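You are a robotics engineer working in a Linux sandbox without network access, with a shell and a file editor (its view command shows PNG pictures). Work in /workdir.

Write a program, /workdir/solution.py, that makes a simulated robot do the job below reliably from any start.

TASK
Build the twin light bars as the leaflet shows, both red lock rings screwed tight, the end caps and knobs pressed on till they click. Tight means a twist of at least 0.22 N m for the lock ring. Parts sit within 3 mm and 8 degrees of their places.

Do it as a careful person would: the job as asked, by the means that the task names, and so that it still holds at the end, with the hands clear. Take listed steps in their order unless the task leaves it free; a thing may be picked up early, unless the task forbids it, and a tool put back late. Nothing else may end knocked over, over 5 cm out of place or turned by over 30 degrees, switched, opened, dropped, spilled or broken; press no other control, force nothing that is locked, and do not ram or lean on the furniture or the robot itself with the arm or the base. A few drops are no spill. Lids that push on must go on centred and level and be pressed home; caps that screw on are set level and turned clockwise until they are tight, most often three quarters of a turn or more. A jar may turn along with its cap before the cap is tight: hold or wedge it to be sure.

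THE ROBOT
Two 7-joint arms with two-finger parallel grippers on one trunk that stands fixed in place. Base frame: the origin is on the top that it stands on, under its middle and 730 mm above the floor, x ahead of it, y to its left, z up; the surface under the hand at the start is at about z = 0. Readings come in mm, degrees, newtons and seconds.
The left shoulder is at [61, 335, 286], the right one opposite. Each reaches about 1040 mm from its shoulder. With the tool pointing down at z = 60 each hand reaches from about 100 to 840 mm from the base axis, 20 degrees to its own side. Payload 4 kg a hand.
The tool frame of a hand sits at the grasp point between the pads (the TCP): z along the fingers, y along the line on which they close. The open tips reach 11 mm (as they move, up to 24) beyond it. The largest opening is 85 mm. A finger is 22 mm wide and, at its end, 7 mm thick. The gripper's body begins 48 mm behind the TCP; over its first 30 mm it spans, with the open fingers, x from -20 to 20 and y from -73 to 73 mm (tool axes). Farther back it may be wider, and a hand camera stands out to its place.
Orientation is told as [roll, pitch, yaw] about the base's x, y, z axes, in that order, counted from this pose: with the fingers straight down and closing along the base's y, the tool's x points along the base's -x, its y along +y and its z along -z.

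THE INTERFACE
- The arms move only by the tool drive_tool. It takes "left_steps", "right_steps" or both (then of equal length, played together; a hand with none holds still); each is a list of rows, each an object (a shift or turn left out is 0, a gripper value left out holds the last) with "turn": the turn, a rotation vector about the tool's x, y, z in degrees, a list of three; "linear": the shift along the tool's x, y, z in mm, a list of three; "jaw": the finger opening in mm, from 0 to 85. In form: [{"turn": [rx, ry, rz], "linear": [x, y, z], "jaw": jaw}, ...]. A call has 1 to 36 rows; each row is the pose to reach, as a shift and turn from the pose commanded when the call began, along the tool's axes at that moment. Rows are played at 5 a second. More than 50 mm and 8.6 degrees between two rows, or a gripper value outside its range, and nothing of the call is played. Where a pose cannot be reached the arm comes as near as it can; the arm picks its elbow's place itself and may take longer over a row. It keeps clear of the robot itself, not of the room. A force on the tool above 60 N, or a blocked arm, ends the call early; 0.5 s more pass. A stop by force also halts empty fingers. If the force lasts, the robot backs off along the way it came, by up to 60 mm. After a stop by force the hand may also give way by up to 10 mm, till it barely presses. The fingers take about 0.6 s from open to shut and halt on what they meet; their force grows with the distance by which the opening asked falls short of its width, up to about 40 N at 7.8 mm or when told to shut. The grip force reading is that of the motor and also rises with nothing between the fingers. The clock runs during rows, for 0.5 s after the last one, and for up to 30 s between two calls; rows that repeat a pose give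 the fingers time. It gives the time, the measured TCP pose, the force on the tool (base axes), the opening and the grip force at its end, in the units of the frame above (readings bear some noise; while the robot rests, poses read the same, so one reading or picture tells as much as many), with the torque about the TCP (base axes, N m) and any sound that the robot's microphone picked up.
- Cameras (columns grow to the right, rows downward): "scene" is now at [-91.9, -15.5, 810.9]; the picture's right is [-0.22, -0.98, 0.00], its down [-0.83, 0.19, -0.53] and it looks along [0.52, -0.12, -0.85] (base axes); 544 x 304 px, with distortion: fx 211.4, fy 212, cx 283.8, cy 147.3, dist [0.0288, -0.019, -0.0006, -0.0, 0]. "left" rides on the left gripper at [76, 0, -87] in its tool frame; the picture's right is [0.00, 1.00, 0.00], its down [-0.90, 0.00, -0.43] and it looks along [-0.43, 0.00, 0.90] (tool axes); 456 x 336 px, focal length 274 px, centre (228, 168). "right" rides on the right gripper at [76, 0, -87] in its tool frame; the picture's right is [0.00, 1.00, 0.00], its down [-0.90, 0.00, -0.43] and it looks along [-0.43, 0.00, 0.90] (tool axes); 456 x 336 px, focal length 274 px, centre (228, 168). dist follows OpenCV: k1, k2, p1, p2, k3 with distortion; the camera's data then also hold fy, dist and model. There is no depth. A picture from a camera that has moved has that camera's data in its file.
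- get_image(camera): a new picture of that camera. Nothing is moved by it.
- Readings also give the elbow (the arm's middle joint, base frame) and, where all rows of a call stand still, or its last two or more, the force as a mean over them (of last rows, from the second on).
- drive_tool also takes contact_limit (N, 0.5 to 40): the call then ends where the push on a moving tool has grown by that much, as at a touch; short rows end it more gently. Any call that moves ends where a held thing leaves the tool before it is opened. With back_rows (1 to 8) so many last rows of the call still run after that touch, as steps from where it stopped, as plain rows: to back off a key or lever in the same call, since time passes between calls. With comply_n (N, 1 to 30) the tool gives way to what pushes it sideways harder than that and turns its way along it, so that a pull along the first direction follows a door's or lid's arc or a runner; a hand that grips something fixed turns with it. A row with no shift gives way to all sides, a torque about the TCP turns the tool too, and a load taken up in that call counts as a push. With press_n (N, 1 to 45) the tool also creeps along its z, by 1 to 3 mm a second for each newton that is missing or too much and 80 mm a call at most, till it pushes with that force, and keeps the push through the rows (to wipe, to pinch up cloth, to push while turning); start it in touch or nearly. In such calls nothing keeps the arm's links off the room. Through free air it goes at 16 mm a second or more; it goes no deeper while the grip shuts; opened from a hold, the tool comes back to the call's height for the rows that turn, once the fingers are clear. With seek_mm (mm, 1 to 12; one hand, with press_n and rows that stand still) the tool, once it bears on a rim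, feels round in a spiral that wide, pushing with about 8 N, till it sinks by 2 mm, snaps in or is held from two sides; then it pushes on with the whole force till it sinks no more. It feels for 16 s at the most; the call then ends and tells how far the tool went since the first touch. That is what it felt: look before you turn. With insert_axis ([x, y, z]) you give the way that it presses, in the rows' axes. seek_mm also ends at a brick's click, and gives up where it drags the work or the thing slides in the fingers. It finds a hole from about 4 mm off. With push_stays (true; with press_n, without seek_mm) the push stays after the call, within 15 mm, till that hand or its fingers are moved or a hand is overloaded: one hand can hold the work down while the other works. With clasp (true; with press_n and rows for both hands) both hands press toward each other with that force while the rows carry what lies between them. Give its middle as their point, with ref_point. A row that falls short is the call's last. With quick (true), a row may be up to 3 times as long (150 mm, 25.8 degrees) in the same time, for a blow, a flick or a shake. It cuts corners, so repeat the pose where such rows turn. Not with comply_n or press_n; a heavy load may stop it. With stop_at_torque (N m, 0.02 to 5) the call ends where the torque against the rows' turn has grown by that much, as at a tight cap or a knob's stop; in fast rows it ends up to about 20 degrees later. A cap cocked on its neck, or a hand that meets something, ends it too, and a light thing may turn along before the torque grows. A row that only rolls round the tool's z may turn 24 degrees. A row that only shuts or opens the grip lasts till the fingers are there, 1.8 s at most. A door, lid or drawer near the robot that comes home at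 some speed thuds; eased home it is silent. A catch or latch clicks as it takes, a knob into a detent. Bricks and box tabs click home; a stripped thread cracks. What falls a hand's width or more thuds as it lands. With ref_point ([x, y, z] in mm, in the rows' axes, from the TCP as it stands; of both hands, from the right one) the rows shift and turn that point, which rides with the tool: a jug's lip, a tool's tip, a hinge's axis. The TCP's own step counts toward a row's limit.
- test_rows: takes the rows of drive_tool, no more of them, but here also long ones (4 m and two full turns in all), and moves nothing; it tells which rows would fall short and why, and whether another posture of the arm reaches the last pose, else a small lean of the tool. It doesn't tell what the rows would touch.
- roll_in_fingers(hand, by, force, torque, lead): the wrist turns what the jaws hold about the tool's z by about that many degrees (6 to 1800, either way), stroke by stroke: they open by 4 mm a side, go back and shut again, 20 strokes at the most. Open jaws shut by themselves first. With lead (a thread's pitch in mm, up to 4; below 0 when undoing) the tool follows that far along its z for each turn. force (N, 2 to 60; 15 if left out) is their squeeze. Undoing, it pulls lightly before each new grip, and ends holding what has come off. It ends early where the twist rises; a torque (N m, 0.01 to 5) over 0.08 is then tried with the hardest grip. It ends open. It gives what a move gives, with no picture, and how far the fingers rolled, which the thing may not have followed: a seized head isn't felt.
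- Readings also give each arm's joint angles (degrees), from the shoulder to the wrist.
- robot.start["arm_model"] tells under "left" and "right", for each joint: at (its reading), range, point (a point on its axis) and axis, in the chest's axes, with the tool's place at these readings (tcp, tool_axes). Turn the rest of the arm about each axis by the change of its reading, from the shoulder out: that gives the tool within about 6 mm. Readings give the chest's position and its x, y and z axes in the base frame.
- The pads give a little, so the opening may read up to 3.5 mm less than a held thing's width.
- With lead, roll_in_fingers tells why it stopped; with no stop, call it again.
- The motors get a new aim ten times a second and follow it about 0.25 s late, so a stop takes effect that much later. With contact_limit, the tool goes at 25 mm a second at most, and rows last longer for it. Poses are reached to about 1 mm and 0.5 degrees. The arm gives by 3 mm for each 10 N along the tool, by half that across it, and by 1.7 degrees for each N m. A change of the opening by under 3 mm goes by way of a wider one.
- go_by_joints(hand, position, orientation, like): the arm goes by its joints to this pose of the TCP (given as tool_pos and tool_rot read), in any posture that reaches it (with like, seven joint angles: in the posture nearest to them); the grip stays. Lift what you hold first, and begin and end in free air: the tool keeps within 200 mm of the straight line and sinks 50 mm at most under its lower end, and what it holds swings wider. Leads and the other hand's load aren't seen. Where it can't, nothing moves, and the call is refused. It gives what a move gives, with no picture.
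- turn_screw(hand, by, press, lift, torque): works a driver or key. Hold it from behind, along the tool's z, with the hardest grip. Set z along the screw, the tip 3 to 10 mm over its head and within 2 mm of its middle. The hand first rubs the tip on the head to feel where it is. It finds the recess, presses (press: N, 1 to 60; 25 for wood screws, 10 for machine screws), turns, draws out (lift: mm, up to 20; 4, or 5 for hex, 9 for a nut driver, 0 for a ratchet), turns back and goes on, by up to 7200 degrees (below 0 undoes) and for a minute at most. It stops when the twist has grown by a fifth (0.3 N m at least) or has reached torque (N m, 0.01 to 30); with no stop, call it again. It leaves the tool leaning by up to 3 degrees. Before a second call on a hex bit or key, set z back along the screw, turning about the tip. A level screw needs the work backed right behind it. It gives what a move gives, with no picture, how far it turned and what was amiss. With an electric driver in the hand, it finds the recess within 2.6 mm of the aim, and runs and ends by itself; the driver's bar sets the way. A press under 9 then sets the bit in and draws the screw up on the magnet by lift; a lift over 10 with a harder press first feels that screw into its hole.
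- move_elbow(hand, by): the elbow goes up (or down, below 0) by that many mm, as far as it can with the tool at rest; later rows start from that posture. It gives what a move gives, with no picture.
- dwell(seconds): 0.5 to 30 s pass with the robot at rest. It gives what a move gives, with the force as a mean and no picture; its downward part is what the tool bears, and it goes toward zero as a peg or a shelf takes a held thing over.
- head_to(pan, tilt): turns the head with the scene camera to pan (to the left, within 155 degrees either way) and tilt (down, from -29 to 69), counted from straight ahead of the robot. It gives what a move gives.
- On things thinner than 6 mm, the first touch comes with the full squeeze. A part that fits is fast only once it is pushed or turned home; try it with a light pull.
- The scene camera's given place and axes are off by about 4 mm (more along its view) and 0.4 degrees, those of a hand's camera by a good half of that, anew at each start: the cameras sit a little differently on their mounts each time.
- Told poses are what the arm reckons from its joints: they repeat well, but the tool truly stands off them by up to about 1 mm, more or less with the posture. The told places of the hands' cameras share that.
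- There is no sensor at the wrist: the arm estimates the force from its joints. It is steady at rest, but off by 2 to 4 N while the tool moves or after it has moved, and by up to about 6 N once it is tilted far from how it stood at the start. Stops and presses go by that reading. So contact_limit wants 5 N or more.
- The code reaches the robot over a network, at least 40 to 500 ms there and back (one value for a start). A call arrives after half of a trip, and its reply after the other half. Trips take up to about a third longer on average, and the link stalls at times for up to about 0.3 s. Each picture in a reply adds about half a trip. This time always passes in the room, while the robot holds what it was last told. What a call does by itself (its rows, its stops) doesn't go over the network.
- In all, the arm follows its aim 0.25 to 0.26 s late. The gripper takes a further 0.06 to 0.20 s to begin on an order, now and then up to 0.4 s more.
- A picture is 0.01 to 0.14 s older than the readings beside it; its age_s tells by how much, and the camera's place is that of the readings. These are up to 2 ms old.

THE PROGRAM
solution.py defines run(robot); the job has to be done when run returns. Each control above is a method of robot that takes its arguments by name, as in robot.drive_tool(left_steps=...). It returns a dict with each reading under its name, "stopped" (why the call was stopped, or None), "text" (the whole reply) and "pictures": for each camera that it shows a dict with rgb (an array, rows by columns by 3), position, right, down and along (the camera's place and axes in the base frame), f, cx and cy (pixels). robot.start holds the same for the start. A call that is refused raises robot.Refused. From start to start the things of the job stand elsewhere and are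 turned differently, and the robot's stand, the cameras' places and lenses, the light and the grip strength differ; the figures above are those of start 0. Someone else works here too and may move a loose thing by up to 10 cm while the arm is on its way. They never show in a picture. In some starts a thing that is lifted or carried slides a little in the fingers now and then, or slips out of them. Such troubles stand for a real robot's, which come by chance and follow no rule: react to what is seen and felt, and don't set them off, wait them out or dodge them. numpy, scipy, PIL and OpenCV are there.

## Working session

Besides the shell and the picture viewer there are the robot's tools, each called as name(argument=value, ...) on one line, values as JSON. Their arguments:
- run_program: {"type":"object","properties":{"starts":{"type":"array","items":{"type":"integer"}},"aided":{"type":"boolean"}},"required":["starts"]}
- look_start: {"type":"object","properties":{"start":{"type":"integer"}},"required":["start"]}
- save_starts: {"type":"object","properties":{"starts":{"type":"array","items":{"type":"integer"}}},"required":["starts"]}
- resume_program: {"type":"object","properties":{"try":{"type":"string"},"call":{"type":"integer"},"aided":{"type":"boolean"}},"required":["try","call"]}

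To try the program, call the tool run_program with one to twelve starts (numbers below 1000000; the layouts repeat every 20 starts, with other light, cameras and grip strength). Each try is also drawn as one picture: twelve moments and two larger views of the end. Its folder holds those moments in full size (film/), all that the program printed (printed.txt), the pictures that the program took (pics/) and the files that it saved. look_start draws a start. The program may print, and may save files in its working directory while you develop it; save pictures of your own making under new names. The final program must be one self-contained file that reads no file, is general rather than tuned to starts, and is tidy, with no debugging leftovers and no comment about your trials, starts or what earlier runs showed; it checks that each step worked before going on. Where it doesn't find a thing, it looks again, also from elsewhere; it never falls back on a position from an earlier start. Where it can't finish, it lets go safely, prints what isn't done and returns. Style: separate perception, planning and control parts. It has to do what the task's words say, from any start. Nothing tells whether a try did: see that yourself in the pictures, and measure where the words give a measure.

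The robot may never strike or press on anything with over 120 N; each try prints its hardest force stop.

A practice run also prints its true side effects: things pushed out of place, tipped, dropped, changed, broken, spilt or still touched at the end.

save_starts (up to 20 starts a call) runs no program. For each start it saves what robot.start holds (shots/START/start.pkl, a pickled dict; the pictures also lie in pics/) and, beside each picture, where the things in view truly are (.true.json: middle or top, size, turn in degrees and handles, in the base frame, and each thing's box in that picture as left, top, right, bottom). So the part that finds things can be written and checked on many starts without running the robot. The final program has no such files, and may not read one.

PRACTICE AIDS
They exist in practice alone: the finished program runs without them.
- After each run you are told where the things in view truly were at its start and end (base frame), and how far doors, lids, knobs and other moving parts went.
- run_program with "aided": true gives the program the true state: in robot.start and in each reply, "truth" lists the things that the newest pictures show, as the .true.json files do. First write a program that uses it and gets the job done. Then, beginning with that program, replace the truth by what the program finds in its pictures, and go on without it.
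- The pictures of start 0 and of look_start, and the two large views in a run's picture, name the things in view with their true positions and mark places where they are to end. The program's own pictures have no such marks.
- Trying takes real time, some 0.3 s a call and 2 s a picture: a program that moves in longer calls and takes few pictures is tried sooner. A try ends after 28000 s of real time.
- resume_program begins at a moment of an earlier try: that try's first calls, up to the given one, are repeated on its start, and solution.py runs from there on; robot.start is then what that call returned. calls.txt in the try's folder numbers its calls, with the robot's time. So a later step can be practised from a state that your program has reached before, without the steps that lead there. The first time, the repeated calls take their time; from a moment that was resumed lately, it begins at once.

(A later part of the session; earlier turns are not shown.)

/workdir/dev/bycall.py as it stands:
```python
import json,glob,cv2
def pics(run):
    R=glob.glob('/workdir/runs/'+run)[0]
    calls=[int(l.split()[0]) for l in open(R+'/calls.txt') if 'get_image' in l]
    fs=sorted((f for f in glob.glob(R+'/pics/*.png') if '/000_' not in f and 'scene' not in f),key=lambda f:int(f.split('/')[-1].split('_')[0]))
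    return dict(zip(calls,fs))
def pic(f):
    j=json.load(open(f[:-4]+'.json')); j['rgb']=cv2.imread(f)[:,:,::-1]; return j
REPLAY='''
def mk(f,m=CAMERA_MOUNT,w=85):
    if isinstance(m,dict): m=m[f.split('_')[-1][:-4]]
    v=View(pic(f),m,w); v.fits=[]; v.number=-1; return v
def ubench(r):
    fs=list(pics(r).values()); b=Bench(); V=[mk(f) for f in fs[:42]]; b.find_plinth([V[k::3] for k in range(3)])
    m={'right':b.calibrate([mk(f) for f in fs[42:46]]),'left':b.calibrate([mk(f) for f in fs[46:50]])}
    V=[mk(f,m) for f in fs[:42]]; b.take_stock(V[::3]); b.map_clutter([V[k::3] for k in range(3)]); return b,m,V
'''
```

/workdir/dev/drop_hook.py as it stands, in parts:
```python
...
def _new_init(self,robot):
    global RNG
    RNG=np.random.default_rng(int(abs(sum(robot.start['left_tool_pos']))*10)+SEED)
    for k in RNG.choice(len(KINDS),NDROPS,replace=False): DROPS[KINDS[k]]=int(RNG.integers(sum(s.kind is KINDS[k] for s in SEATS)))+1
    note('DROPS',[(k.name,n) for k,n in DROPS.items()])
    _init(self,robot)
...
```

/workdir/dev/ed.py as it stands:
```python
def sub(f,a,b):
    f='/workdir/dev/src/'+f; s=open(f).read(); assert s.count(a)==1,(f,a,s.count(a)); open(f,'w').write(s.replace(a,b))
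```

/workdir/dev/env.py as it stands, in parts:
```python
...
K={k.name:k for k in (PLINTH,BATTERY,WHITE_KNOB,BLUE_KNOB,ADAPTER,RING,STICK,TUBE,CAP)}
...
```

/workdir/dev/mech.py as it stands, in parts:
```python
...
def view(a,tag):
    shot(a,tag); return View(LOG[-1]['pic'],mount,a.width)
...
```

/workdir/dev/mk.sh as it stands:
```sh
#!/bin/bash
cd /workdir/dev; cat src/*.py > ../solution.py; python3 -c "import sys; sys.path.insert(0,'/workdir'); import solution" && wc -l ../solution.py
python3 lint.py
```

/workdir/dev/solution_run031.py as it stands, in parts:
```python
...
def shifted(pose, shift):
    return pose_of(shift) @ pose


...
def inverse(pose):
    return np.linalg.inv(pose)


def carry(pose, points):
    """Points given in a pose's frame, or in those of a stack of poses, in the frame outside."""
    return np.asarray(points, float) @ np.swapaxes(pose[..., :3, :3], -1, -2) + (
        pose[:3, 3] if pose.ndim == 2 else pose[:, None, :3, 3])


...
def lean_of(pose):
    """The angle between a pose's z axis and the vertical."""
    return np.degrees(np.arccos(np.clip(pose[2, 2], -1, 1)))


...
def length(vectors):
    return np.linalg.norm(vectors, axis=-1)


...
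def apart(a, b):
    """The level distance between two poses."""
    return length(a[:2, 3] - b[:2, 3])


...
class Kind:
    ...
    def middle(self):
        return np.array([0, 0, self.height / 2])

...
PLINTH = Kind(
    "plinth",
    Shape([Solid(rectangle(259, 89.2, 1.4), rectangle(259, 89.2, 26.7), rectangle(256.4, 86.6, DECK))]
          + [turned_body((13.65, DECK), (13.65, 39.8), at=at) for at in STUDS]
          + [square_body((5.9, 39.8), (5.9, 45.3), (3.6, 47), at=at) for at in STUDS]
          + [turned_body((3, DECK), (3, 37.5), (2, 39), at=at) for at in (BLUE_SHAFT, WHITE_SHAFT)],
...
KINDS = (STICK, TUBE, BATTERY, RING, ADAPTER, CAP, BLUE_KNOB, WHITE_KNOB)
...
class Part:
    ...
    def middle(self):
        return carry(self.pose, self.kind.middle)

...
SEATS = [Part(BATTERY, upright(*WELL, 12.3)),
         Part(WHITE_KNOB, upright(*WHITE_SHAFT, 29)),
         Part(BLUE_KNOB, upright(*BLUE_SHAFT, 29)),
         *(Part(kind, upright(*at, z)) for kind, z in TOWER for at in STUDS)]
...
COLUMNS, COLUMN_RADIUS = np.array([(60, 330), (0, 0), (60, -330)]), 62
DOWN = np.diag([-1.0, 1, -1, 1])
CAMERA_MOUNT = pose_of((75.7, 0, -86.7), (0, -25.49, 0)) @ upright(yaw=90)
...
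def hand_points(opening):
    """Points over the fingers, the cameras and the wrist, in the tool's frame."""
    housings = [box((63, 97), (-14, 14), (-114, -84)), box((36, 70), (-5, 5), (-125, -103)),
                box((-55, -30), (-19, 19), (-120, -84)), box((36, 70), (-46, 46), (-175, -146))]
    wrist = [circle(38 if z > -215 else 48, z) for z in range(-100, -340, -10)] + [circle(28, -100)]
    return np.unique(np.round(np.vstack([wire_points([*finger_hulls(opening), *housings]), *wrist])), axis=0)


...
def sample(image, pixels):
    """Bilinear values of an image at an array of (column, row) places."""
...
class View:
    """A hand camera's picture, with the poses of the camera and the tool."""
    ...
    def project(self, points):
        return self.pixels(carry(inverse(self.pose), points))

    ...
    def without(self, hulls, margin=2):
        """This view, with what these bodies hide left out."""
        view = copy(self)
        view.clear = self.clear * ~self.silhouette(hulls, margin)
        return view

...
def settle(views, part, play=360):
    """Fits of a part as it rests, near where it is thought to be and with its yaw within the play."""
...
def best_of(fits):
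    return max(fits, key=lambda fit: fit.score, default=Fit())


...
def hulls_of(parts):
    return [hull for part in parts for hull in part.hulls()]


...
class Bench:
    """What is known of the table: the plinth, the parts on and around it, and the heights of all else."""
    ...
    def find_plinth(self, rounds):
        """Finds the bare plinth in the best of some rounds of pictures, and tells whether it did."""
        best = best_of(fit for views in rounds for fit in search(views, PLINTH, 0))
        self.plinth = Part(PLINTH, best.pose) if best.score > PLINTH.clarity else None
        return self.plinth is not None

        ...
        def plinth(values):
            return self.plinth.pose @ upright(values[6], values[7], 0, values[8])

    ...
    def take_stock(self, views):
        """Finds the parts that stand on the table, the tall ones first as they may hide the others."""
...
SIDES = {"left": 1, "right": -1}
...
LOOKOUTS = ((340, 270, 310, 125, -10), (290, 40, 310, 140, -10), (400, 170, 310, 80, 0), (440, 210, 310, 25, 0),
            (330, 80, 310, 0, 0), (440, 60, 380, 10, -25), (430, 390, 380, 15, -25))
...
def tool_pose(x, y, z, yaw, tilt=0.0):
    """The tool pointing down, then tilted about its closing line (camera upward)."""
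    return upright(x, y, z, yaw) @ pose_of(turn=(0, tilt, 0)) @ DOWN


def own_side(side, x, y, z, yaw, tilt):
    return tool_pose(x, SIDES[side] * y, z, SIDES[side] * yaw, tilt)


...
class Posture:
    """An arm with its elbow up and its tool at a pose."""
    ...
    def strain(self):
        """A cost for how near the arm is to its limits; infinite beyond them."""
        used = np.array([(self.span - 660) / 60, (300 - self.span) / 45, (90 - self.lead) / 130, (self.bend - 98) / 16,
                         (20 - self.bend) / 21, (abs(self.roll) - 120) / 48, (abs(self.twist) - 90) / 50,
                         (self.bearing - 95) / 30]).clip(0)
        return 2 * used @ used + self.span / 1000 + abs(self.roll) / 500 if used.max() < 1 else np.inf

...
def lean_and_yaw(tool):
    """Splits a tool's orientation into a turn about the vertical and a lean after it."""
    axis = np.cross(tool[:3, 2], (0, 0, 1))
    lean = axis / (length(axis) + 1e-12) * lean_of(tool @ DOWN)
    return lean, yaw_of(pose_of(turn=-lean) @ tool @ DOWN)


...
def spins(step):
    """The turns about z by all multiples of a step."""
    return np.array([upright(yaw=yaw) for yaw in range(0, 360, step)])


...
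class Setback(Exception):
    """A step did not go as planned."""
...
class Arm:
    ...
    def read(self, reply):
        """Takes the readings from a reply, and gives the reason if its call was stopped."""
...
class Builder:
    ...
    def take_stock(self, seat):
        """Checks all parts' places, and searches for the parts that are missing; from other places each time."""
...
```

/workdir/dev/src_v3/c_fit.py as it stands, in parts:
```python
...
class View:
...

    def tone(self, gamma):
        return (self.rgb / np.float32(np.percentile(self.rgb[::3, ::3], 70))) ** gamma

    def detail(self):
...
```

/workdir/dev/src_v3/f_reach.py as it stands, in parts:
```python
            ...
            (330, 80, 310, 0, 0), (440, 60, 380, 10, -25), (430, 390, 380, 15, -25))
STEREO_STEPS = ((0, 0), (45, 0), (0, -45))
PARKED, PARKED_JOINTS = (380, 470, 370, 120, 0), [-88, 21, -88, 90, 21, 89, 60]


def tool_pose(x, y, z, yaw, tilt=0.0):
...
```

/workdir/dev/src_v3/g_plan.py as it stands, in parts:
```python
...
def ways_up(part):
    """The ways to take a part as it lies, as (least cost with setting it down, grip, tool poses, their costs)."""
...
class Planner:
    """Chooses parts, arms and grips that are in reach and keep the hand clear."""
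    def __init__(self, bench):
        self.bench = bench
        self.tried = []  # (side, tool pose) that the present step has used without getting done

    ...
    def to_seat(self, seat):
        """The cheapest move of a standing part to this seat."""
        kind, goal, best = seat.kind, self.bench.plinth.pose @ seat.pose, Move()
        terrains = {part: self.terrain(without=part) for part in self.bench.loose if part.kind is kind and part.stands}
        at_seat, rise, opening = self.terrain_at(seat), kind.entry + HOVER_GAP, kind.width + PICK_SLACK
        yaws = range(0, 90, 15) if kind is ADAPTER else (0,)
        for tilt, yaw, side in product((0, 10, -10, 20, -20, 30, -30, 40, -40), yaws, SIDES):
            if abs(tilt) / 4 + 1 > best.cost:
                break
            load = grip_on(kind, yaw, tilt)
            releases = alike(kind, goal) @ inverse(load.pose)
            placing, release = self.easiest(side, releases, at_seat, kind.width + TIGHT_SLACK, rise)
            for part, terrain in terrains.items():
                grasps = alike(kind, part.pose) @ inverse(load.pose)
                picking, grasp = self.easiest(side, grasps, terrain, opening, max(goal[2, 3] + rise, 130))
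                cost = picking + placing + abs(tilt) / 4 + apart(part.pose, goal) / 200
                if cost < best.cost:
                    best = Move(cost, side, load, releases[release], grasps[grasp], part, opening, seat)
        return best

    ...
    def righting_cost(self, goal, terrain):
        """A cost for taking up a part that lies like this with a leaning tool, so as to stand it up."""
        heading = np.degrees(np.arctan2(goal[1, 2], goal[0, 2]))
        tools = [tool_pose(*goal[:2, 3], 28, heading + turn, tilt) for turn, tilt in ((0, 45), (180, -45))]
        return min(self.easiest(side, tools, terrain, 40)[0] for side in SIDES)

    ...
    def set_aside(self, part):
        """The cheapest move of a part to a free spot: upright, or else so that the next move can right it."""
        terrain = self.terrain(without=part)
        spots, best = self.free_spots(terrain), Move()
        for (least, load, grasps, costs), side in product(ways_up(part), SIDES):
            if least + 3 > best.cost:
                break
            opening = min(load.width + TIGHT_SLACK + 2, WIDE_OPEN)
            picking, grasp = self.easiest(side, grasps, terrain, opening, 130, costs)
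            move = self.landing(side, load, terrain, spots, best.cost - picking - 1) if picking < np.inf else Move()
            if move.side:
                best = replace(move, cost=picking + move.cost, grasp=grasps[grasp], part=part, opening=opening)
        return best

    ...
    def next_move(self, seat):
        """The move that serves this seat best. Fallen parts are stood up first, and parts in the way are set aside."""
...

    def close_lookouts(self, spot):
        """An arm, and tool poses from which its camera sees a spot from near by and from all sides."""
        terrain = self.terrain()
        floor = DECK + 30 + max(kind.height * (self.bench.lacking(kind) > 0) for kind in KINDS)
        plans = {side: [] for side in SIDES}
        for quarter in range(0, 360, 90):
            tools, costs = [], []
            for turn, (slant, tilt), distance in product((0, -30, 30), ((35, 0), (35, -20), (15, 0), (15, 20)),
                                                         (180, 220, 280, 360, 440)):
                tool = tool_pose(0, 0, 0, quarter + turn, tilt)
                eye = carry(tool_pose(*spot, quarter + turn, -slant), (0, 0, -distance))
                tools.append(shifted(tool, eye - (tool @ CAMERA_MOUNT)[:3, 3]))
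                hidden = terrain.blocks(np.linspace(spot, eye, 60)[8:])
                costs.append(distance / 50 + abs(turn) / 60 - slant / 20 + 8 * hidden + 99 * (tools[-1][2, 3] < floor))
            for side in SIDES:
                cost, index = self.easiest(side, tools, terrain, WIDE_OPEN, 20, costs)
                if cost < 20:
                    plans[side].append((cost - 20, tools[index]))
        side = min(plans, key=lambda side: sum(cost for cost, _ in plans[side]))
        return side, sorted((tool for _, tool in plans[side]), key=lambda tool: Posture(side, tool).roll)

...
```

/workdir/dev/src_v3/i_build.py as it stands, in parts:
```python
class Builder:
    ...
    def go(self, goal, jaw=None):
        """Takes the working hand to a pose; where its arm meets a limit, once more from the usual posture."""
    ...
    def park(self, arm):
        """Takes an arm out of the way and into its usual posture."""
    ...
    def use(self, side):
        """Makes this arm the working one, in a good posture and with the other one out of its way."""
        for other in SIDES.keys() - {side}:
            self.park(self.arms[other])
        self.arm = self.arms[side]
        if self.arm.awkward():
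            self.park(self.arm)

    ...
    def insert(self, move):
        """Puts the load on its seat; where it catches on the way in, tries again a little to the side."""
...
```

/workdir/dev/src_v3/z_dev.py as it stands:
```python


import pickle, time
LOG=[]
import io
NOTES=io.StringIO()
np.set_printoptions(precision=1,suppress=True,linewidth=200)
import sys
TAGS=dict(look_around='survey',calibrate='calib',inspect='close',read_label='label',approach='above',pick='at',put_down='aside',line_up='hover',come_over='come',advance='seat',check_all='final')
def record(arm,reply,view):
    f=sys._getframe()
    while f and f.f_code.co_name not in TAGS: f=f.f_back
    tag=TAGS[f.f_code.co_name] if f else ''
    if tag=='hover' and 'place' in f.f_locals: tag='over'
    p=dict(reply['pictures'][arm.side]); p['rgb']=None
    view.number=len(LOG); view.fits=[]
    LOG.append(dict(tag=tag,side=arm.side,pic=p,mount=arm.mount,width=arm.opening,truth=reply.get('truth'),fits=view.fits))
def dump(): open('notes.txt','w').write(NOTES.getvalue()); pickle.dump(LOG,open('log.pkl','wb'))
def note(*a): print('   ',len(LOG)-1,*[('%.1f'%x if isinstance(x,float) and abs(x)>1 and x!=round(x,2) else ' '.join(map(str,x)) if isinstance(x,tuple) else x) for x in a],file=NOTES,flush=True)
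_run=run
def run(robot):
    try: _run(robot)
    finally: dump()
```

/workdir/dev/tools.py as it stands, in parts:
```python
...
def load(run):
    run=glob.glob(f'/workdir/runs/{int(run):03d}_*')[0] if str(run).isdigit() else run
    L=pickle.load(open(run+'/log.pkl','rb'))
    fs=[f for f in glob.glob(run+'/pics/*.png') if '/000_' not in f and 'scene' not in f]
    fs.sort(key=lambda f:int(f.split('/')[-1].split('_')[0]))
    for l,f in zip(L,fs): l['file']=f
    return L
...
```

```bash
cd /workdir/dev && cat > t1arm.py <<'E'
exec(open('/workdir/dev/env.py').read())
def d(side,t):
    p=Posture(side,t); return f"strain {p.strain():.1f} span {p.span:.0f} bend {p.bend:.0f} roll {p.roll:.0f} twist {p.twist:.0f} bear {p.bearing:.0f} lead {p.lead:.0f}"
for x,y,*rest in LOOKOUTS:
    t=own_side('left',x,y,*rest)
    print((x,y,*rest),'\n  own ',d('left',t),'\n  far ',d('right',t),'\n  far+',d('right',shifted(t,(45,20,0))))
    c=[(max(Posture('right',shifted(u,s)).strain() for s in ((45,20,0),(-30,-45,0))),k*15,u) for k,u in enumerate(t@CAMERA_MOUNT@spins(15)@inverse(CAMERA_MOUNT))]
    print('  ',[(k,round(s,1)) for s,k,u in c if s<9])
    s,k,u=min(c,key=lambda c:c[0]); print('  best',k,np.round(u[:3,3]),lean_and_yaw(u),d('right',u))
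E
python t1arm.py; grep -n "held back" -r /workdir/runs/*/printed.txt | head; ls /workdir/runs | tail -42 | tr '\n' ' '
```

```text
(340, 270, 310, 125, -10) 
  own  strain 1.0 span 464 bend 81 roll 35 twist 6 bear 19 lead 27 
  far  strain 2.7 span 717 bend 98 roll -117 twist -9 bear 61 lead 330 
  far+ strain inf span 753 bend 104 roll -116 twist -9 bear 58 lead 357
   [(165, np.float64(1.1)), (180, np.float64(0.9)), (195, np.float64(0.8)), (210, np.float64(0.7)), (225, np.float64(0.7)), (240, np.float64(0.6)), (255, np.float64(0.6)), (270, np.float64(0.5)), (285, np.float64(0.6)), (300, np.float64(0.7)), (315, np.float64(0.8)), (330, np.float64(1.0)), (345, np.float64(2.6))]
  best 270 [329. 232. 292.] (array([42.57, -3.27,  0.  ]), np.float64(-153.27977619232377)) strain 0.5 span 493 bend 30 roll 6 twist -45 bear 54 lead 160
(290, 40, 310, 140, -10) 
  own  strain 0.6 span 536 bend 86 roll -10 twist -2 bear 50 lead 118 
  far  strain 0.7 span 542 bend 77 roll -89 twist -10 bear 51 lead 125 
  far+ strain 0.8 span 578 bend 80 roll -87 twist -10 bear 48 lead 167
   [(0, np.float64(0.8)), (15, np.float64(0.8)), (30, np.float64(0.9)), (45, np.float64(1.6)), (60, np.float64(3.5)), (150, np.float64(2.6)), (165, np.float64(1.7)), (180, np.float64(1.2)), (195, np.float64(0.9)), (210, np.float64(0.7)), (225, np.float64(0.7)), (240, np.float64(0.6)), (255, np.float64(0.8)), (270, np.float64(1.4)), (285, np.float64(2.1)), (300, np.float64(2.3)), (315, np.float64(2.1)), (330, np.float64(1.5)), (345, np.float64(1.0))]
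  best 240 [302.  -5. 283.] (array([48.61, 19.58, -0.  ]), np.float64(-107.44223609984638)) strain 0.6 span 394 bend 69 roll 90 twist -58 bear 16 lead 120
(400, 170, 310, 80, 0) 
  own  strain 0.7 span 502 bend 75 roll 75 twist 0 bear 25 lead 72 
  far  strain 2.6 span 691 bend 95 roll -156 twist 0 bear 56 lead 292 
  far+ strain inf span 728 bend 108 roll -153 twist 0 bear 53 lead 347
   [(75, np.float64(3.0)), (90, np.float64(1.8)), (105, np.float64(1.4)), (120, np.float64(1.2)), (135, np.float64(0.9)), (150, np.float64(0.8)), (165, np.float64(0.7)), (180, np.float64(0.7)), (195, np.float64(0.7)), (210, np.float64(1.1)), (225, np.float64(2.2)), (240, np.float64(1.0)), (255, np.float64(0.7)), (270, np.float64(0.7)), (285, np.float64(0.8)), (300, np.float64(0.8)), (315, np.float64(0.9)), (330, np.float64(1.3)), (345, np.float64(2.7))]
  best 180 [390. 115. 283.] (array([50.21, -8.85,  0.  ]), np.float64(-100.0)) strain 0.6 span 404 bend 33 roll 110 twist -80 bear 36 lead 122
(440, 210, 310, 25, 0) 
  own  strain 1.1 span 520 bend 76 roll 137 twist 0 bear 18 lead 94 
  far  strain inf span 740 bend 109 roll 150 twist 0 bear 55 lead 354 
  far+ strain inf span 778 bend 108 roll 152 twist 0 bear 53 lead 359
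   [(45, np.float64(1.5)), (60, np.float64(0.9)), (75, np.float64(0.8)), (90, np.float64(0.7)), (105, np.float64(0.7)), (120, np.float64(0.9)), (135, np.float64(1.1)), (150, np.float64(0.7)), (165, np.float64(0.6)), (180, np.float64(0.7)), (195, np.float64(0.7)), (210, np.float64(0.8)), (225, np.float64(0.9)), (240, np.float64(1.1)), (255, np.float64(1.8))]
  best 165 [394. 179. 284.] (array([ 27.73, -42.22,   0.  ]), np.float64(-138.4039049959717)) strain 0.6 span 446 bend 29 roll -92 twist 76 bear 71 lead 156
(330, 80, 310, 0, 0) 
  own  strain 1.1 span 497 bend 75 roll 137 twist 0 bear 43 lead 64 
  far  strain 0.9 span 593 bend 81 roll 123 twist 0 bear 57 lead 180 
  far+ strain 0.9 span 629 bend 85 roll 126 twist 0 bear 54 lead 220
   [(0, np.float64(0.9)), (15, np.float64(0.8)), (30, np.float64(0.8)), (45, np.float64(1.2)), (60, np.float64(1.8)), (75, np.float64(2.4)), (120, np.float64(2.0)), (135, np.float64(1.2)), (150, np.float64(0.7)), (165, np.float64(0.7)), (180, np.float64(0.8)), (195, np.float64(1.0)), (210, np.float64(1.3)), (225, np.float64(1.8)), (240, np.float64(2.3)), (315, np.float64(3.1)), (330, np.float64(1.8)), (345, np.float64(1.2))]
  best 165 [275.  72. 284.] (array([  7.29, -49.98,   0.  ]), np.float64(-163.4039049959717)) strain 0.6 span 416 bend 62 roll -113 twist 60 bear 93 lead 130
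(440, 60, 380, 10, -25) 
  own  strain 0.8 span 538 bend 71 roll 115 twist 23 bear 49 lead 74 
  far  strain 0.9 span 582 bend 68 roll 130 twist 19 bear 56 lead 131 
  far+ strain 1.1 span 615 bend 70 roll 134 twist 18 bear 53 lead 173
   [(0, np.float64(1.1)), (15, np.float64(1.0)), (30, np.float64(1.3)), (45, np.float64(1.9)), (60, np.float64(2.5)), (165, np.float64(1.7)), (180, np.float64(1.5)), (195, np.float64(1.9)), (210, np.float64(2.4)), (315, np.float64(2.5)), (330, np.float64(1.9)), (345, np.float64(1.4))]
  best 15 [441.  52. 379.] (array([ 10.97, -24.11,   0.  ]), np.float64(-2.132894797980857)) strain 0.8 span 555 bend 60 roll 122 twist 14 bear 52 lead 101
(430, 390, 380, 15, -25) 
  own  strain inf span 448 bend 58 roll 170 twist 4 bear 6 lead -67 
  far  strain inf span 819 bend 96 roll 129 twist 20 bear 70 lead 352 
  far+ strain inf span 850 bend 94 roll 132 twist 20 bear 68 lead 356
   [(60, np.float64(1.5)), (75, np.float64(0.8)), (90, np.float64(0.7)), (105, np.float64(0.6)), (120, np.float64(0.7)), (135, np.float64(0.8)), (150, np.float64(0.8)), (165, np.float64(0.8)), (180, np.float64(0.9)), (195, np.float64(2.3))]
  best 105 [414. 355. 350.] (array([ 41.79, -44.12,   0.  ]), np.float64(-77.90505388299115)) strain 0.6 span 566 bend 26 roll -29 twist 74 bear 72 lead 238
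/workdir/runs/022_start15/printed.txt:10:Setback: the right arm was held back.
/workdir/runs/031_start411/printed.txt:18:Setback: the right arm was held back.
/workdir/runs/031_start411/printed.txt:19:Setback: the right arm was held back.
026_start208 026_start209 026_start210 026_start211 026_start212 026_start213 026_start214 026_start215 027_start109 027_start111 027_start116 027_start117 027_start118 027_start119 028_start300 028_start301 028_start302 028_start316 028_start317 028_start318 028_start319 029_start303 029_start304 029_start305 029_start306 029_start307 029_start312 029_start315 030_start404 030_start406 030_start408 030_start409 030_start410 030_start417 030_start418 031_start400 031_start405 031_start411 031_start413 031_start414 031_start416 031_start419 
```

```bash
cd /workdir/dev && nproc && cat > tgain.py <<'E'
exec(open('/workdir/dev/env.py').read())
from bycall import *
exec(REPLAY)
r=sys.argv[1]
b,m,V=ubench(r); fs=list(pics(r).values())[:42:3]
pickle.dump((b.plinth.pose,[(p.kind.name,p.pose) for p in b.loose],b.clutter,b.work_area),open(f'/workdir/dev/benches/{r}.pkl','wb'))
if len(sys.argv)>2:
  for level in (40,60,180,200,220,240):
    views=[]
    for f in fs:
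        s=f.split('_')[-1][:-4]
        g=level/np.percentile(cv2.imread(f'/workdir/runs/{r}/pics/000_{s}.png'),70)
        p=pic(f); p['rgb']=np.clip(p['rgb']*g,0,255).astype('u1'); v=View(p,m[s],85); v.fits=[]; views.append(v)
    b2=Bench(); b2.plinth=b.plinth; b2.take_stock(views)
    print(r,level,'missing',[p.kind.name for p in b.loose if not any(q.kind is p.kind and apart(p.pose,q.pose)<4 for q in b2.loose)],'false',[p.kind.name for p in b2.loose if not any(q.kind is p.kind and apart(p.pose,q.pose)<4 for q in b.loose)])
E
mkdir -p benches; (for r in 030_start404 030_start417 031_start400 031_start405; do echo $r g; done; for r in 028_start301 028_start302 029_start303 030_start406 029_start307 030_start408 030_start409 030_start410 026_start211 029_start312 031_start413 031_start414 029_start315 031_start416 030_start418 031_start419; do echo $r; done) | OMP_NUM_THREADS=1 timeout 560 xargs -P 4 -L1 python tgain.py; ls benches | wc -l
```

```text
2
030_start417 40 missing [] false []
030_start417 60 missing [] false []
030_start417 180 missing ['battery pack'] false []
030_start417 200 missing ['battery pack', 'foot adapter', 'blue knob'] false []
030_start417 220 missing ['battery pack', 'foot adapter', 'blue knob'] false []
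030_start417 240 missing ['battery pack', 'lock ring', 'foot adapter', 'foot adapter', 'blue knob', 'white knob'] false []
030_start404 40 missing [] false []
030_start404 60 missing [] false []
030_start404 180 missing ['battery pack', 'foot adapter', 'white knob'] false []
030_start404 200 missing ['battery pack', 'lock ring', 'foot adapter', 'white knob'] false []
030_start404 220 missing ['diffuser tube', 'battery pack', 'lock ring', 'foot adapter', 'white knob'] false []
030_start404 240 missing ['diffuser tube', 'diffuser tube', 'diffuser tube', 'battery pack', 'lock ring', 'foot adapter', 'blue knob', 'white knob'] false []
031_start405 40 missing [] false []
031_start405 60 missing [] false []
031_start405 180 missing ['white knob'] false []
031_start405 200 missing ['battery pack', 'white knob'] false []
031_start405 220 missing ['light stick', 'battery pack', 'blue knob', 'white knob'] false []
031_start405 240 missing ['light stick', 'diffuser tube', 'battery pack', 'blue knob', 'white knob'] false []
031_start400 40 missing [] false []
031_start400 60 missing [] false []
031_start400 180 missing [] false []
031_start400 200 missing ['battery pack', 'blue knob'] false []
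031_start400 220 missing ['battery pack', 'blue knob'] false []
031_start400 240 missing ['battery pack', 'blue knob', 'white knob'] false []
20
```

```bash
cd /workdir/dev && cat > tgain2.py <<'E'
exec(open('/workdir/dev/env.py').read())
from bycall import *
exec(REPLAY)
r=sys.argv[1]
b,m,V=ubench(r); fs=list(pics(r).values())[:42:3]
lv={s:np.median([np.percentile(cv2.imread(f)[::3,::3],70) for f in fs if s in f]) for s in SIDES}
for level in (0,160,170,180):
    views=[]
    for f in fs:
        s=f.split('_')[-1][:-4]
        g=level/lv[s] if level else 1
        p=pic(f); p['rgb']=np.clip(p['rgb']*float(g),0,255).astype('u1'); v=View(p,m[s],85); v.fits=[]; views.append(v)
    out={}
    known=[b.plinth]
    for kind in KINDS:
        vs=[v.without(hulls_of(known),1) for v in views]
        ps=[p for p in b.loose if p.kind is kind]
        out[kind.name[:7]]=round(float(min([best_of(settle(vs,p)).score/kind.clarity for p in ps],default=0)),2)
        known+=ps
    print(r[-3:],level or list(map(int,lv.values())),list(out.values()))
E
echo stick tube battery ring adapter cap blue white; for r in 030_start404 030_start417 031_start400 031_start405 030_start418 029_start306; do echo $r; done | OMP_NUM_THREADS=1 timeout 560 xargs -P 2 -L1 python tgain2.py
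```

```text
stick tube battery ring adapter cap blue white
417 [131, 126] [1.47, 1.33, 1.16, 1.36, 1.28, 1.31, 1.13, 1.39]
417 160 [1.47, 1.33, 1.13, 1.36, 1.28, 1.31, 1.15, 1.38]
417 170 [1.47, 1.33, 1.08, 1.36, 1.27, 1.31, 1.15, 1.38]
417 180 [1.47, 1.31, 1.0, 1.34, 1.22, 1.31, 1.1, 1.38]
404 [116, 124] [1.48, 1.26, 1.15, 1.3, 1.41, 1.36, 1.32, 1.27]
404 160 [1.48, 1.24, 1.14, 1.18, 1.41, 1.36, 1.32, 1.14]
404 170 [1.49, 1.21, 1.05, 1.15, 1.41, 1.36, 1.32, 0.95]
404 180 [1.46, 1.17, 1.01, 1.12, 1.38, 1.36, 1.32, 0.83]
400 [138, 122] [1.61, 1.55, 1.52, 1.68, 1.35, 1.53, 1.58, 1.43]
400 160 [1.59, 1.53, 1.46, 1.68, 1.35, 1.53, 1.59, 1.43]
400 170 [1.58, 1.52, 1.41, 1.66, 1.36, 1.53, 1.6, 1.39]
400 180 [1.57, 1.52, 1.37, 1.63, 1.35, 1.53, 1.61, 1.34]
405 [125, 134] [1.42, 1.44, 1.36, 1.49, 1.3, 1.25, 1.36, 1.46]
405 160 [1.37, 1.43, 1.36, 1.49, 1.3, 1.25, 1.36, 1.39]
405 170 [1.37, 1.42, 1.36, 1.48, 1.3, 1.25, 1.37, 1.3]
405 180 [1.34, 1.4, 1.19, 1.46, 1.3, 1.25, 1.37, 1.09]
418 [131, 147] [1.43, 1.25, 1.32, 1.36, 1.36, 1.35, 1.36, 1.61]
418 160 [1.44, 1.24, 1.31, 1.33, 1.34, 1.35, 1.3, 1.61]
418 170 [1.43, 1.23, 1.31, 1.3, 1.34, 1.35, 1.14, 1.61]
418 180 [1.43, 1.22, 1.27, 1.27, 1.32, 1.35, 0.95, 1.57]
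306 [130, 142] [1.34, 1.29, 1.19, 1.27, 1.23, 1.28, 1.39, 1.55]
306 160 [1.3, 1.29, 1.19, 1.27, 1.2, 1.28, 1.39, 1.53]
306 170 [1.3, 1.29, 1.19, 1.26, 1.17, 1.28, 1.39, 1.49]
306 180 [1.3, 1.29, 1.2, 1.26, 1.12, 1.27, 1.4, 1.48]
```

```bash
cd /workdir/dev && cat ed.py && cat > tacross.py <<'E'
exec(open('/workdir/dev/env.py').read())
from bycall import *
f='/workdir/runs/030_start404/pics/000_left.png'
v0=View(pic(f),CAMERA_MOUNT,85)
PARTS=np.array([(x,y,z) for x in range(20,561,30) for y in range(-420,1,30) for z in (10,100) if length(np.array([x,y])-COLUMNS).min()>85 and length(np.array([x-330,y])/(330,470))<1.05],float)
CLUT=np.array([(x,y,z) for x in range(150,601,30) for y in range(-560,-380,30) for z in (30,100)]+[(x,y,(x-x0)*1.2) for x0 in (440,520,600) for x in range(x0,min(x0+210,720),35) for y in range(-540,1,45)],float)
def sees(t,P):
    ok=np.ones(len(P),bool)
    for s in ((0,0,0),(45,0,0),(0,-45,0)) if P is CLUT else ((0,0,0),):
        v0.pose=shifted(t,s)@CAMERA_MOUNT
        ok&=(sample(v0.clear,v0.project(P))>.99)&(carry(inverse(v0.pose),P)[:,2]>60)
    return ok*np.clip(480/length(P-v0.pose[:3,3]),0,1)**2
def val(a,c): return (1-0.35**a).mean()*2+(1-0.15**c).mean()
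own=[own_side('left',*l) for l in LOOKOUTS]; oth=[own_side('right',*l) for l in LOOKOUTS]
A0=sum(sees(t,PARTS) for t in own); C0=sum(sees(t,CLUT) for t in own)
def rep(a,c): print('value %.3f'%val(a,c),'parts pct',np.percentile(a,(0,2,10,50)).round(1),'clutter unseen',(c<.3).mean().round(2))
rep(A0+sum(sees(t,PARTS) for t in oth),C0+sum(sees(t,CLUT) for t in oth))
cand=[]
for l in product((200,250,300,350,400,440),range(-400,-50,50),(310,380),range(0,241,20),(-20,-10,0,10,20,30,40)):
    t=tool_pose(*l); hp=carry(t,hand_points(85))
    if l[2]==310 and (hp[hp[:,2]<420,0].max()>500): continue
    if hp[:,0].max()>540: continue
    s=max(Posture('left',shifted(t,d)).strain() for d in ((45,0,0),(0,-45,0),(-30,20,0)))
    if s<1.1 and abs(Posture('left',t).twist)<50: cand.append((l,sees(t,PARTS),sees(t,CLUT)))
print(len(cand))
for n in (5,6):
    ch=[]
    for it in range(n*4):
        if len(ch)==n: ch.pop(0)
        a=A0+sum(c[1] for c in ch); c=C0+sum(c[2] for c in ch)
        ch.append(max(cand,key=lambda k:val(a+k[1],c+k[2])))
    print([(c[0],round(Posture('left',tool_pose(*c[0])).roll)) for c in ch]); rep(A0+sum(c[1] for c in ch),C0+sum(c[2] for c in ch))
E
time python tacross.py
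```

```text
def sub(f,a,b):
    f='/workdir/dev/src/'+f; s=open(f).read(); assert s.count(a)==1,(f,a,s.count(a)); open(f,'w').write(s.replace(a,b))
value 2.850 parts pct [0.9 1.  2.  4. ] clutter unseen 0.01
1699
[((250, -200, 380, 160, 20), -61), ((400, -100, 380, 240, -20), -101), ((200, -200, 380, 140, 40), -69), ((440, -100, 380, 80, 40), 82), ((440, -250, 380, 160, 40), -59)]
value 2.923 parts pct [1.7 2.  2.9 4. ] clutter unseen 0.01
[((440, -250, 380, 100, 40), 43), ((250, -150, 380, 40, 20), 84), ((200, -200, 380, 140, 40), -69), ((350, -100, 380, 80, 40), 79), ((440, -250, 380, 160, 40), -59), ((200, -150, 380, 140, 30), -55)]
value 2.956 parts pct [1.8 2.8 3.6 4.8] clutter unseen 0.0
real	0m3.476s
user	0m3.610s
sys	0m0.030s
```

```bash
cd /workdir/dev && sed -i 's/np.clip(480\/length(P-v0.pose\[:3,3\]),0,1)\*\*2/np.clip((400 if P is PARTS else 480)\/carry(inverse(v0.pose),P)[:,2].clip(1),0,1)**4/' tacross.py && python tacross.py
```

```text
value 2.820 parts pct [0.5 0.9 1.7 4. ] clutter unseen 0.01
1699
[((350, -150, 380, 60, 30), 80), ((350, -150, 310, 240, -10), -113), ((300, -200, 310, 40, 20), 87), ((440, -100, 380, 100, 40), 62), ((440, -250, 380, 100, 40), 43)]
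value 2.882 parts pct [0.9 1.9 2.5 3.4] clutter unseen 0.0
[((300, -150, 310, 60, 20), 72), ((350, -150, 310, 240, -10), -113), ((350, -150, 310, 40, 30), 101), ((440, -100, 380, 100, 40), 62), ((400, -150, 380, 80, 40), 76), ((440, -250, 380, 100, 40), 43)]
value 2.926 parts pct [0.8 2.  3.  4. ] clutter unseen 0.0
```

```bash
cd /workdir/dev && sed -n 1,20p src/i_build.py && sed -n 40,122p src/i_build.py && cat > /tmp/e1.py <<'E'
import sys; sys.path.insert(0,'/workdir/dev')
from ed import sub
sub('f_reach.py','''STEREO_STEPS =''','''FAR_LOOKOUTS = ((350, -150, 310, 40, 30), (300, -150, 310, 60, 20), (400, -150, 380, 80, 40), (440, -100, 380, 100, 40),
                (440, -250, 380, 100, 40), (200, -200, 380, 140, 40), (350, -150, 310, 240, -10))  # for a lone arm
STEREO_STEPS =''')
sub('f_reach.py','''[-88, 21, -88, 90, 21, 89, 60]
''','''[-88, 21, -88, 90, 21, 89, 60]
RETIRED = (270, 610, 420, 150, 0)
''')
sub('g_plan.py','''        self.tried = []''','''        self.sides = list(SIDES)  # of the arms that take part
        self.tried = []''')
sub('g_plan.py','yaws, SIDES):','yaws, self.sides):')
sub('g_plan.py','[0] for side in SIDES)','[0] for side in self.sides)')
sub('g_plan.py','ways_up(part), SIDES)','ways_up(part), self.sides)')
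sub('g_plan.py','{side: [] for side in SIDES}','{side: [] for side in self.sides}')
sub('g_plan.py','            for side in SIDES:\n','            for side in self.sides:\n')
sub('g_plan.py','       for side in SIDES)','       for side in self.sides)')
sub('g_plan.py','''    def close_lookouts(''','''    def lookouts(self):
        """Pairs of an arm and a lookout, from which together the whole table is seen."""
        return list(product(self.sides, LOOKOUTS if len(self.sides) > 1 else LOOKOUTS + FAR_LOOKOUTS))

    def close_lookouts(''')
E
python /tmp/e1.py; grep -n "percentile(self.rgb" src/*.py; grep -n "^LEAST_SUPPORT" src/*.py
```

```text
class Builder:
    """Does the job step by step, with one arm at a time."""
    TRIES = 20

    def __init__(self, robot):
        self.robot = robot
        self.sounds = []
        self.arms = {side: Arm(robot, side, self.sounds) for side in SIDES}
        self.arm = self.arms["left"]
        self.bench = Bench()
        self.planner = Planner(self.bench)
        self.first_rounds, self.rounds = [], 0
        self.way_back = Move()  # returns the load to where it was taken from

    # ---- Getting about

    def go(self, goal, jaw=None):
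        """Takes the working hand to a pose; where its arm meets a limit, once more from the usual posture."""
        if np.abs(arm.joints - PARKED_JOINTS).max() > 30 or arm.awkward() or apart(arm.aim, goal) > 10:
            arm.unwind(goal)

    def use(self, side):
        """Makes this arm the working one, in a good posture and with the other one out of its way."""
        for other in SIDES.keys() - {side}:
            self.park(self.arms[other])
        self.arm = self.arms[side]
        if self.arm.awkward():
            self.park(self.arm)

    # ---- Looking around

    def look_from(self, tool):
        """A picture from a pose, or from as near to it as the arm comes."""
        with suppress(OutOfReach):
            self.go(tool, WIDE_OPEN)
        return self.arm.look()

    def look_around(self, steps):
        """Rounds of pictures of the whole table: one round for each step aside from the lookouts."""
        rounds = [[] for _ in steps]
        for side in SIDES:
            self.use(side)
            for (x, y, *rest), (views, (dx, dy)) in product(LOOKOUTS, zip(rounds, steps)):
                views.append(self.look_from(own_side(side, x + dx, y + dy, *rest)))
        return rounds

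    def calibrate(self, side):
        """Finds a camera's true place on its hand by looking at the plinth from several sides."""
        self.use(side)
        x, y = self.bench.plinth.pose[:2, 3]
        tools = [tool_pose(x - 20, y, z, SIDES[side] * yaw) for yaw, z in ((0, 190), (90, 160), (180, 140), (250, 170))]
        mount = self.bench.calibrate([self.look_from(tool) for tool in tools])
        if mount is None:
            raise Setback("the plinth is not seen clearly")
        self.arm.mount = mount

    def get_bearings(self):
        """Finds the plinth, the cameras' places, the parts and the obstacles; from other places at each try."""
        self.use("right")
        steps = np.add(STEREO_STEPS, (-15 * (self.rounds % 3), 20 * (self.rounds % 2)))
        self.rounds += 1
        rounds = self.look_around(steps)
        if not self.bench.find_plinth(rounds):
            raise Setback("the plinth is not found")
        for side in reversed(SIDES):
            self.calibrate(side)
        for views in rounds:
            for view, (side, _) in zip(views, product(SIDES, LOOKOUTS)):
                view.pose = view.tool @ self.arms[side].mount
        self.bench.take_stock(rounds[0])
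        for view in sum(rounds, []):
            view.cache.clear()
        self.bench.map_clutter(rounds)
        self.first_rounds = list(zip(steps, rounds))
        note("STEP", "battery pack", self.arm.reply["clock"])  #DEV
        return True

    def inspect(self, kind, spot):
        """Looks closely for a missing part around a spot, and tells whether it is there."""
        side, tools = self.planner.close_lookouts(spot)
        self.use(side)
        note("inspect", kind.name, spot, side, len(tools))  #DEV
        return len(tools) > 1 and self.bench.identify([self.look_from(tool) for tool in tools], kind, spot)

    def take_stock(self, seat):
        """Checks all parts' places, and searches for the parts that are missing; from other places each time."""
        step, first_views = self.first_rounds[self.rounds % len(self.first_rounds)]
        self.rounds += 1
        views, = self.look_around([step])
        self.bench.review(views)
        if seat in self.bench.fitted or self.bench.lacking(seat.kind):
            self.come_over(seat)
        for kind in KINDS:
            for spot in self.bench.suspects(views, first_views, kind) if self.bench.lacking(kind) else ():
                if self.bench.lacking(kind):
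                    self.inspect(kind, spot)

    # ---- Picking up and putting down

    def locate(self, part, least=1.0):
        """Looks at a loose part and brings its pose up to date; it is a setback if it has gone."""
src/c_fit.py:50:        return (self.rgb / np.float32(np.percentile(self.rgb[::3, ::3], 70))) ** gamma
src/c_fit.py:21:LEAST_SUPPORT = 0.35
```

```bash
cd /workdir/dev && cat > /tmp/e2.py <<'E'
import sys; sys.path.insert(0,'/workdir/dev')
from ed import sub
sub('g_plan.py','''        """Pairs of an arm and a lookout, from which together the whole table is seen."""
        return list(product(self.sides, LOOKOUTS if len(self.sides) > 1 else LOOKOUTS + FAR_LOOKOUTS))
''','''        """Each arm's lookouts; a lone arm has to see the far half of the table too."""
        return LOOKOUTS if len(self.sides) > 1 else LOOKOUTS + FAR_LOOKOUTS
''')
sub('f_reach.py','  # for a lone arm','')
sub('c_fit.py','''    def tone(self, gamma):
        return (self.rgb / np.float32(np.percentile(self.rgb[::3, ::3], 70))) ** gamma
''','''    def brightness(self):
        return np.float32(np.percentile(self.rgb[::3, ::3], 70))

    def tone(self, gamma):
        return (self.rgb / self.brightness()) ** gamma
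''')
sub('c_fit.py','''LEAST_SUPPORT = 0.35
''','''LEAST_SUPPORT = 0.35
OVEREXPOSED = 170  # the brightness of a picture from which on the parts' colours wash out
''')
sub('i_build.py','SIDES.keys() - {side}','set(self.planner.sides) - {side}')
sub('i_build.py','''        for side in SIDES:
            self.use(side)
            for (x, y, *rest), (views, (dx, dy)) in product(LOOKOUTS, zip(rounds, steps)):''','''        for side in self.planner.sides:
            self.use(side)
            for (x, y, *rest), (views, (dx, dy)) in product(self.planner.lookouts(), zip(rounds, steps)):''')
sub('i_build.py','''    def calibrate(self, side):''','''    def check_cameras(self, views):
        """Retires an arm whose pictures in a round are overexposed, so that the other one works alone."""
        sides = self.planner.sides
        levels = np.median(np.reshape([view.brightness() for view in views], (len(sides), -1)), axis=1)
        levels = levels + 200 * np.equal(sides, BLIND(self.robot))  #DEV
        if levels.max() > OVEREXPOSED and len(sides) > 1:
            self.use(sides[levels.argmax()])
            self.park(self.arm)
            self.go(own_side(self.arm.side, *RETIRED))
            sides.remove(self.arm.side)
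            raise Setback(f"the {self.arm.side} camera is overexposed")

    def calibrate(self, side):''')
sub('i_build.py','''        self.use("right")
''','''        sides = self.planner.sides
        self.use(sides[-1])
''')
sub('i_build.py','''        if not self.bench.find_plinth(rounds):''','''        self.check_cameras(rounds[0])
        if not self.bench.find_plinth(rounds):''')
sub('i_build.py','reversed(SIDES)','reversed(sides)')
sub('i_build.py','product(SIDES, LOOKOUTS)','product(sides, self.planner.lookouts())')
open('/workdir/dev/src/z_dev.py','a').write('''def BLIND(robot): return ''
''')
E
python /tmp/e2.py; ./mk.sh; cat > tplan1.py <<'E'
exec(open('/workdir/dev/env.py').read())
for f in sorted(glob.glob('benches/*.pkl'),key=lambda f:int(f[-7:-4])%20):
    for sides in ([sys.argv[1]],):
        pl,loose,cl,wa=pickle.load(open(f,'rb'))
        b=Bench(); b.plinth=Part(PLINTH,pl); b.loose=[Part(K[n],p) for n,p in loose]; b.clutter=cl; b.work_area=wa
        P=Planner(b); P.sides=sides; out=[]
        for seat in SEATS:
            for _ in range(4):
                m=P.next_move(seat)
                if m.side is None or m.seat: break
                out.append(f'aside({m.part.kind.name} {m.cost:.0f})'); m.part.pose=m.release@m.load.pose
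            if m.side is None or not m.seat:
                w=[p for p in b.loose if p.kind is seat.kind]
                out.append(f'NONE {seat.kind.name} {np.round(w[0].middle[:2]) if w else ""}')
                if w: b.loose.remove(w[0])
            else:
                b.loose.remove(m.part)
                if lean_of(m.grasp@DOWN)>5 or m.cost>15: out.append(f'{m.part.kind.name.split()[1]}:t{lean_of(m.grasp@DOWN):.0f}c{m.cost:.0f}')
            b.fitted.append(seat)
        print(int(f[-7:-4])%20,sides[0],' '.join(out),flush=True)
print(Posture('left',tool_pose(*RETIRED)).__dict__)
E
(OMP_NUM_THREADS=1 python tplan1.py left > /tmp/l.txt &  OMP_NUM_THREADS=1 python tplan1.py right > /tmp/r.txt; wait); cat /tmp/l.txt; head -20 /tmp/r.txt
```

```text
1957 ../solution.py
unused: ['time']
long: [1942, 1950, 1952]
0 left pack:t10c5 adapter:t30c10 ring:t20c9 cap:t10c5
1 left stick:t10c5 stick:t10c6 tube:t10c5 tube:t20c10
2 left pack:t10c5 stick:t30c10 cap:t10c8 cap:t20c10
3 left pack:t0c23 adapter:t10c4 adapter:t10c5 stick:t40c14 tube:t10c5 cap:t30c10
4 left knob:t10c6 adapter:t10c5 ring:t10c5 stick:t10c6 stick:t30c12 tube:t20c9 cap:t30c11
5 left pack:t30c10 stick:t30c12 tube:t10c5 tube:t10c5
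6 left aside(battery pack 39) ring:t20c9 stick:t10c5 stick:t20c10 tube:t20c9 cap:t20c7
7 left knob:t10c6 adapter:t10c6 adapter:t20c8 ring:t30c10 stick:t10c6 cap:t10c5
8 left stick:t10c6 stick:t40c14 tube:t10c6 tube:t30c13
9 left pack:t20c8 adapter:t10c6 ring:t10c4 stick:t10c7 tube:t20c9 tube:t20c9 cap:t10c6
10 left knob:t20c8 ring:t20c8 tube:t10c6 cap:t10c7
11 left stick:t10c6 stick:t20c9 tube:t30c12
12 left aside(battery pack 41) pack:t10c5 knob:t20c7 ring:t10c6 tube:t30c13 cap:t10c6
13 left knob:t10c6 ring:t20c9 ring:t30c12 stick:t10c7 stick:t20c9 tube:t10c6 cap:t20c9
14 left knob:t30c13 ring:t20c9 stick:t10c6 stick:t30c14 tube:t10c7 tube:t20c10 cap:t30c11
15 left stick:t20c8 stick:t20c10 tube:t10c6 tube:t30c12
16 left NONE foot adapter [ 123. -393.] ring:t20c8 ring:t20c10 stick:t20c8 NONE light stick [ 179. -411.] tube:t20c9 tube:t30c12 aside(end cap 61)
17 left ring:t10c4 tube:t30c12 cap:t20c11
18 left pack:t20c8 knob:t30c11 knob:t10c5 ring:t20c8 stick:t10c7 tube:t10c6 NONE end cap 
19 left aside(battery pack 51) stick:t10c6 stick:t10c7 aside(light stick 90) NONE light stick  tube:t10c6 tube:t30c11 cap:t10c5
{'wrist': array([270. , 610. , 729.5]), 'span': np.float64(564.9710169557372), 'bearing': np.float64(53.13010235415599), 'out': array([-0.8,  0.6,  0. ]), 'up': array([-0.47, -0.63,  0.62]), 'elbow': array([ 81.85, 359.14, 705.42]), 'lead': np.float64(36.42309758072863), 'bend': np.float64(94.39093890821418), 'roll': np.float64(83.13010235415598), 'twist': np.float64(0.0)}
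0 right aside(battery pack 38) stick:t10c8 tube:t10c5 tube:t30c11 cap:t10c5
1 right adapter:t20c8 stick:t40c23 cap:t10c6 cap:t10c6
2 right knob:t10c6 ring:t20c7 stick:t10c7 tube:t20c8 cap:t10c6
3 right ring:t10c5 tube:t10c6 tube:t20c9
4 right ring:t10c5 stick:t10c6 stick:t20c10 stick:t30c11 tube:t30c11 cap:t40c14
5 right pack:t10c6 knob:t10c5 tube:t20c8 tube:t20c8 cap:t20c10
6 right aside(battery pack 89) ring:t20c8 stick:t10c5 tube:t20c8 tube:t20c8
7 right adapter:t20c7 ring:t20c8 stick:t10c7 tube:t10c5 tube:t10c5
8 right stick:t20c9 tube:t10c8
9 right pack:t20c8 adapter:t10c4 ring:t30c10 tube:t20c9
10 right pack:t20c9 ring:t10c6 stick:t10c5 stick:t20c8 tube:t20c9
11 right aside(battery pack 38) knob:t20c11 tube:t10c5 stick:t10c6 tube:t20c8 tube:t20c9
12 right adapter:t20c8 ring:t10c6 tube:t10c5 stick:t10c8 tube:t20c10 tube:t30c12
13 right adapter:t10c6 ring:t10c7 tube:t10c6 tube:t20c10
14 right knob:t20c11 adapter:t10c6 tube:t30c11 tube:t30c13
15 right adapter:t10c6 stick:t10c6 stick:t10c7 tube:t30c12 tube:t30c12
16 right knob:t30c12 adapter:t40c55 stick:t20c8 stick:t30c10 tube:t10c6
17 right knob:t20c10 adapter:t10c6 stick:t10c7 tube:t10c7 tube:t30c11 cap:t10c6
18 right aside(battery pack 87) pack:t10c5 knob:t10c8 tube:t10c5 tube:t20c8 tube:t20c10 NONE end cap 
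19 right pack:t10c5 ring:t20c7 stick:t30c12 NONE light stick  tube:t10c6 tube:t20c8 cap:t10c5
```

```bash
cd /workdir/dev && cat > mkblind.sh <<'E'
#!/bin/bash
# usage: mkblind.sh 1003:right 1006:left ...   (dev build; that camera counts as overexposed in that saved start)
cd /workdir/dev; ./mk.sh
python - "$@" >> ../solution.py <<'P'
import sys,pickle
T={}
for a in sys.argv[1:]:
    s,side=a.split(':'); d=pickle.load(open(f'/workdir/shots/{s}/start.pkl','rb')); T[tuple(float(x) for x in d['left_tool_pos'])]=side
print(f"def BLIND(robot): return next((s for p,s in {T}.items() if length(np.subtract(p,robot.start['left_tool_pos']))<1),'')")
P
tail -1 ../solution.py
E
chmod +x mkblind.sh; ./mkblind.sh 1003:right 1006:left 1019:right 1016:left
```

```text
1957 ../solution.py
unused: ['time']
long: [1942, 1950, 1952]
def BLIND(robot): return next((s for p,s in {(540.5, 57.6, 297.8): 'right', (430.1, 162.9, 262.4): 'left', (541.4, 42.2, 322.2): 'right', (542.2, 35.4, 314.0): 'left'}.items() if length(np.subtract(p,robot.start['left_tool_pos']))<1),'')
```

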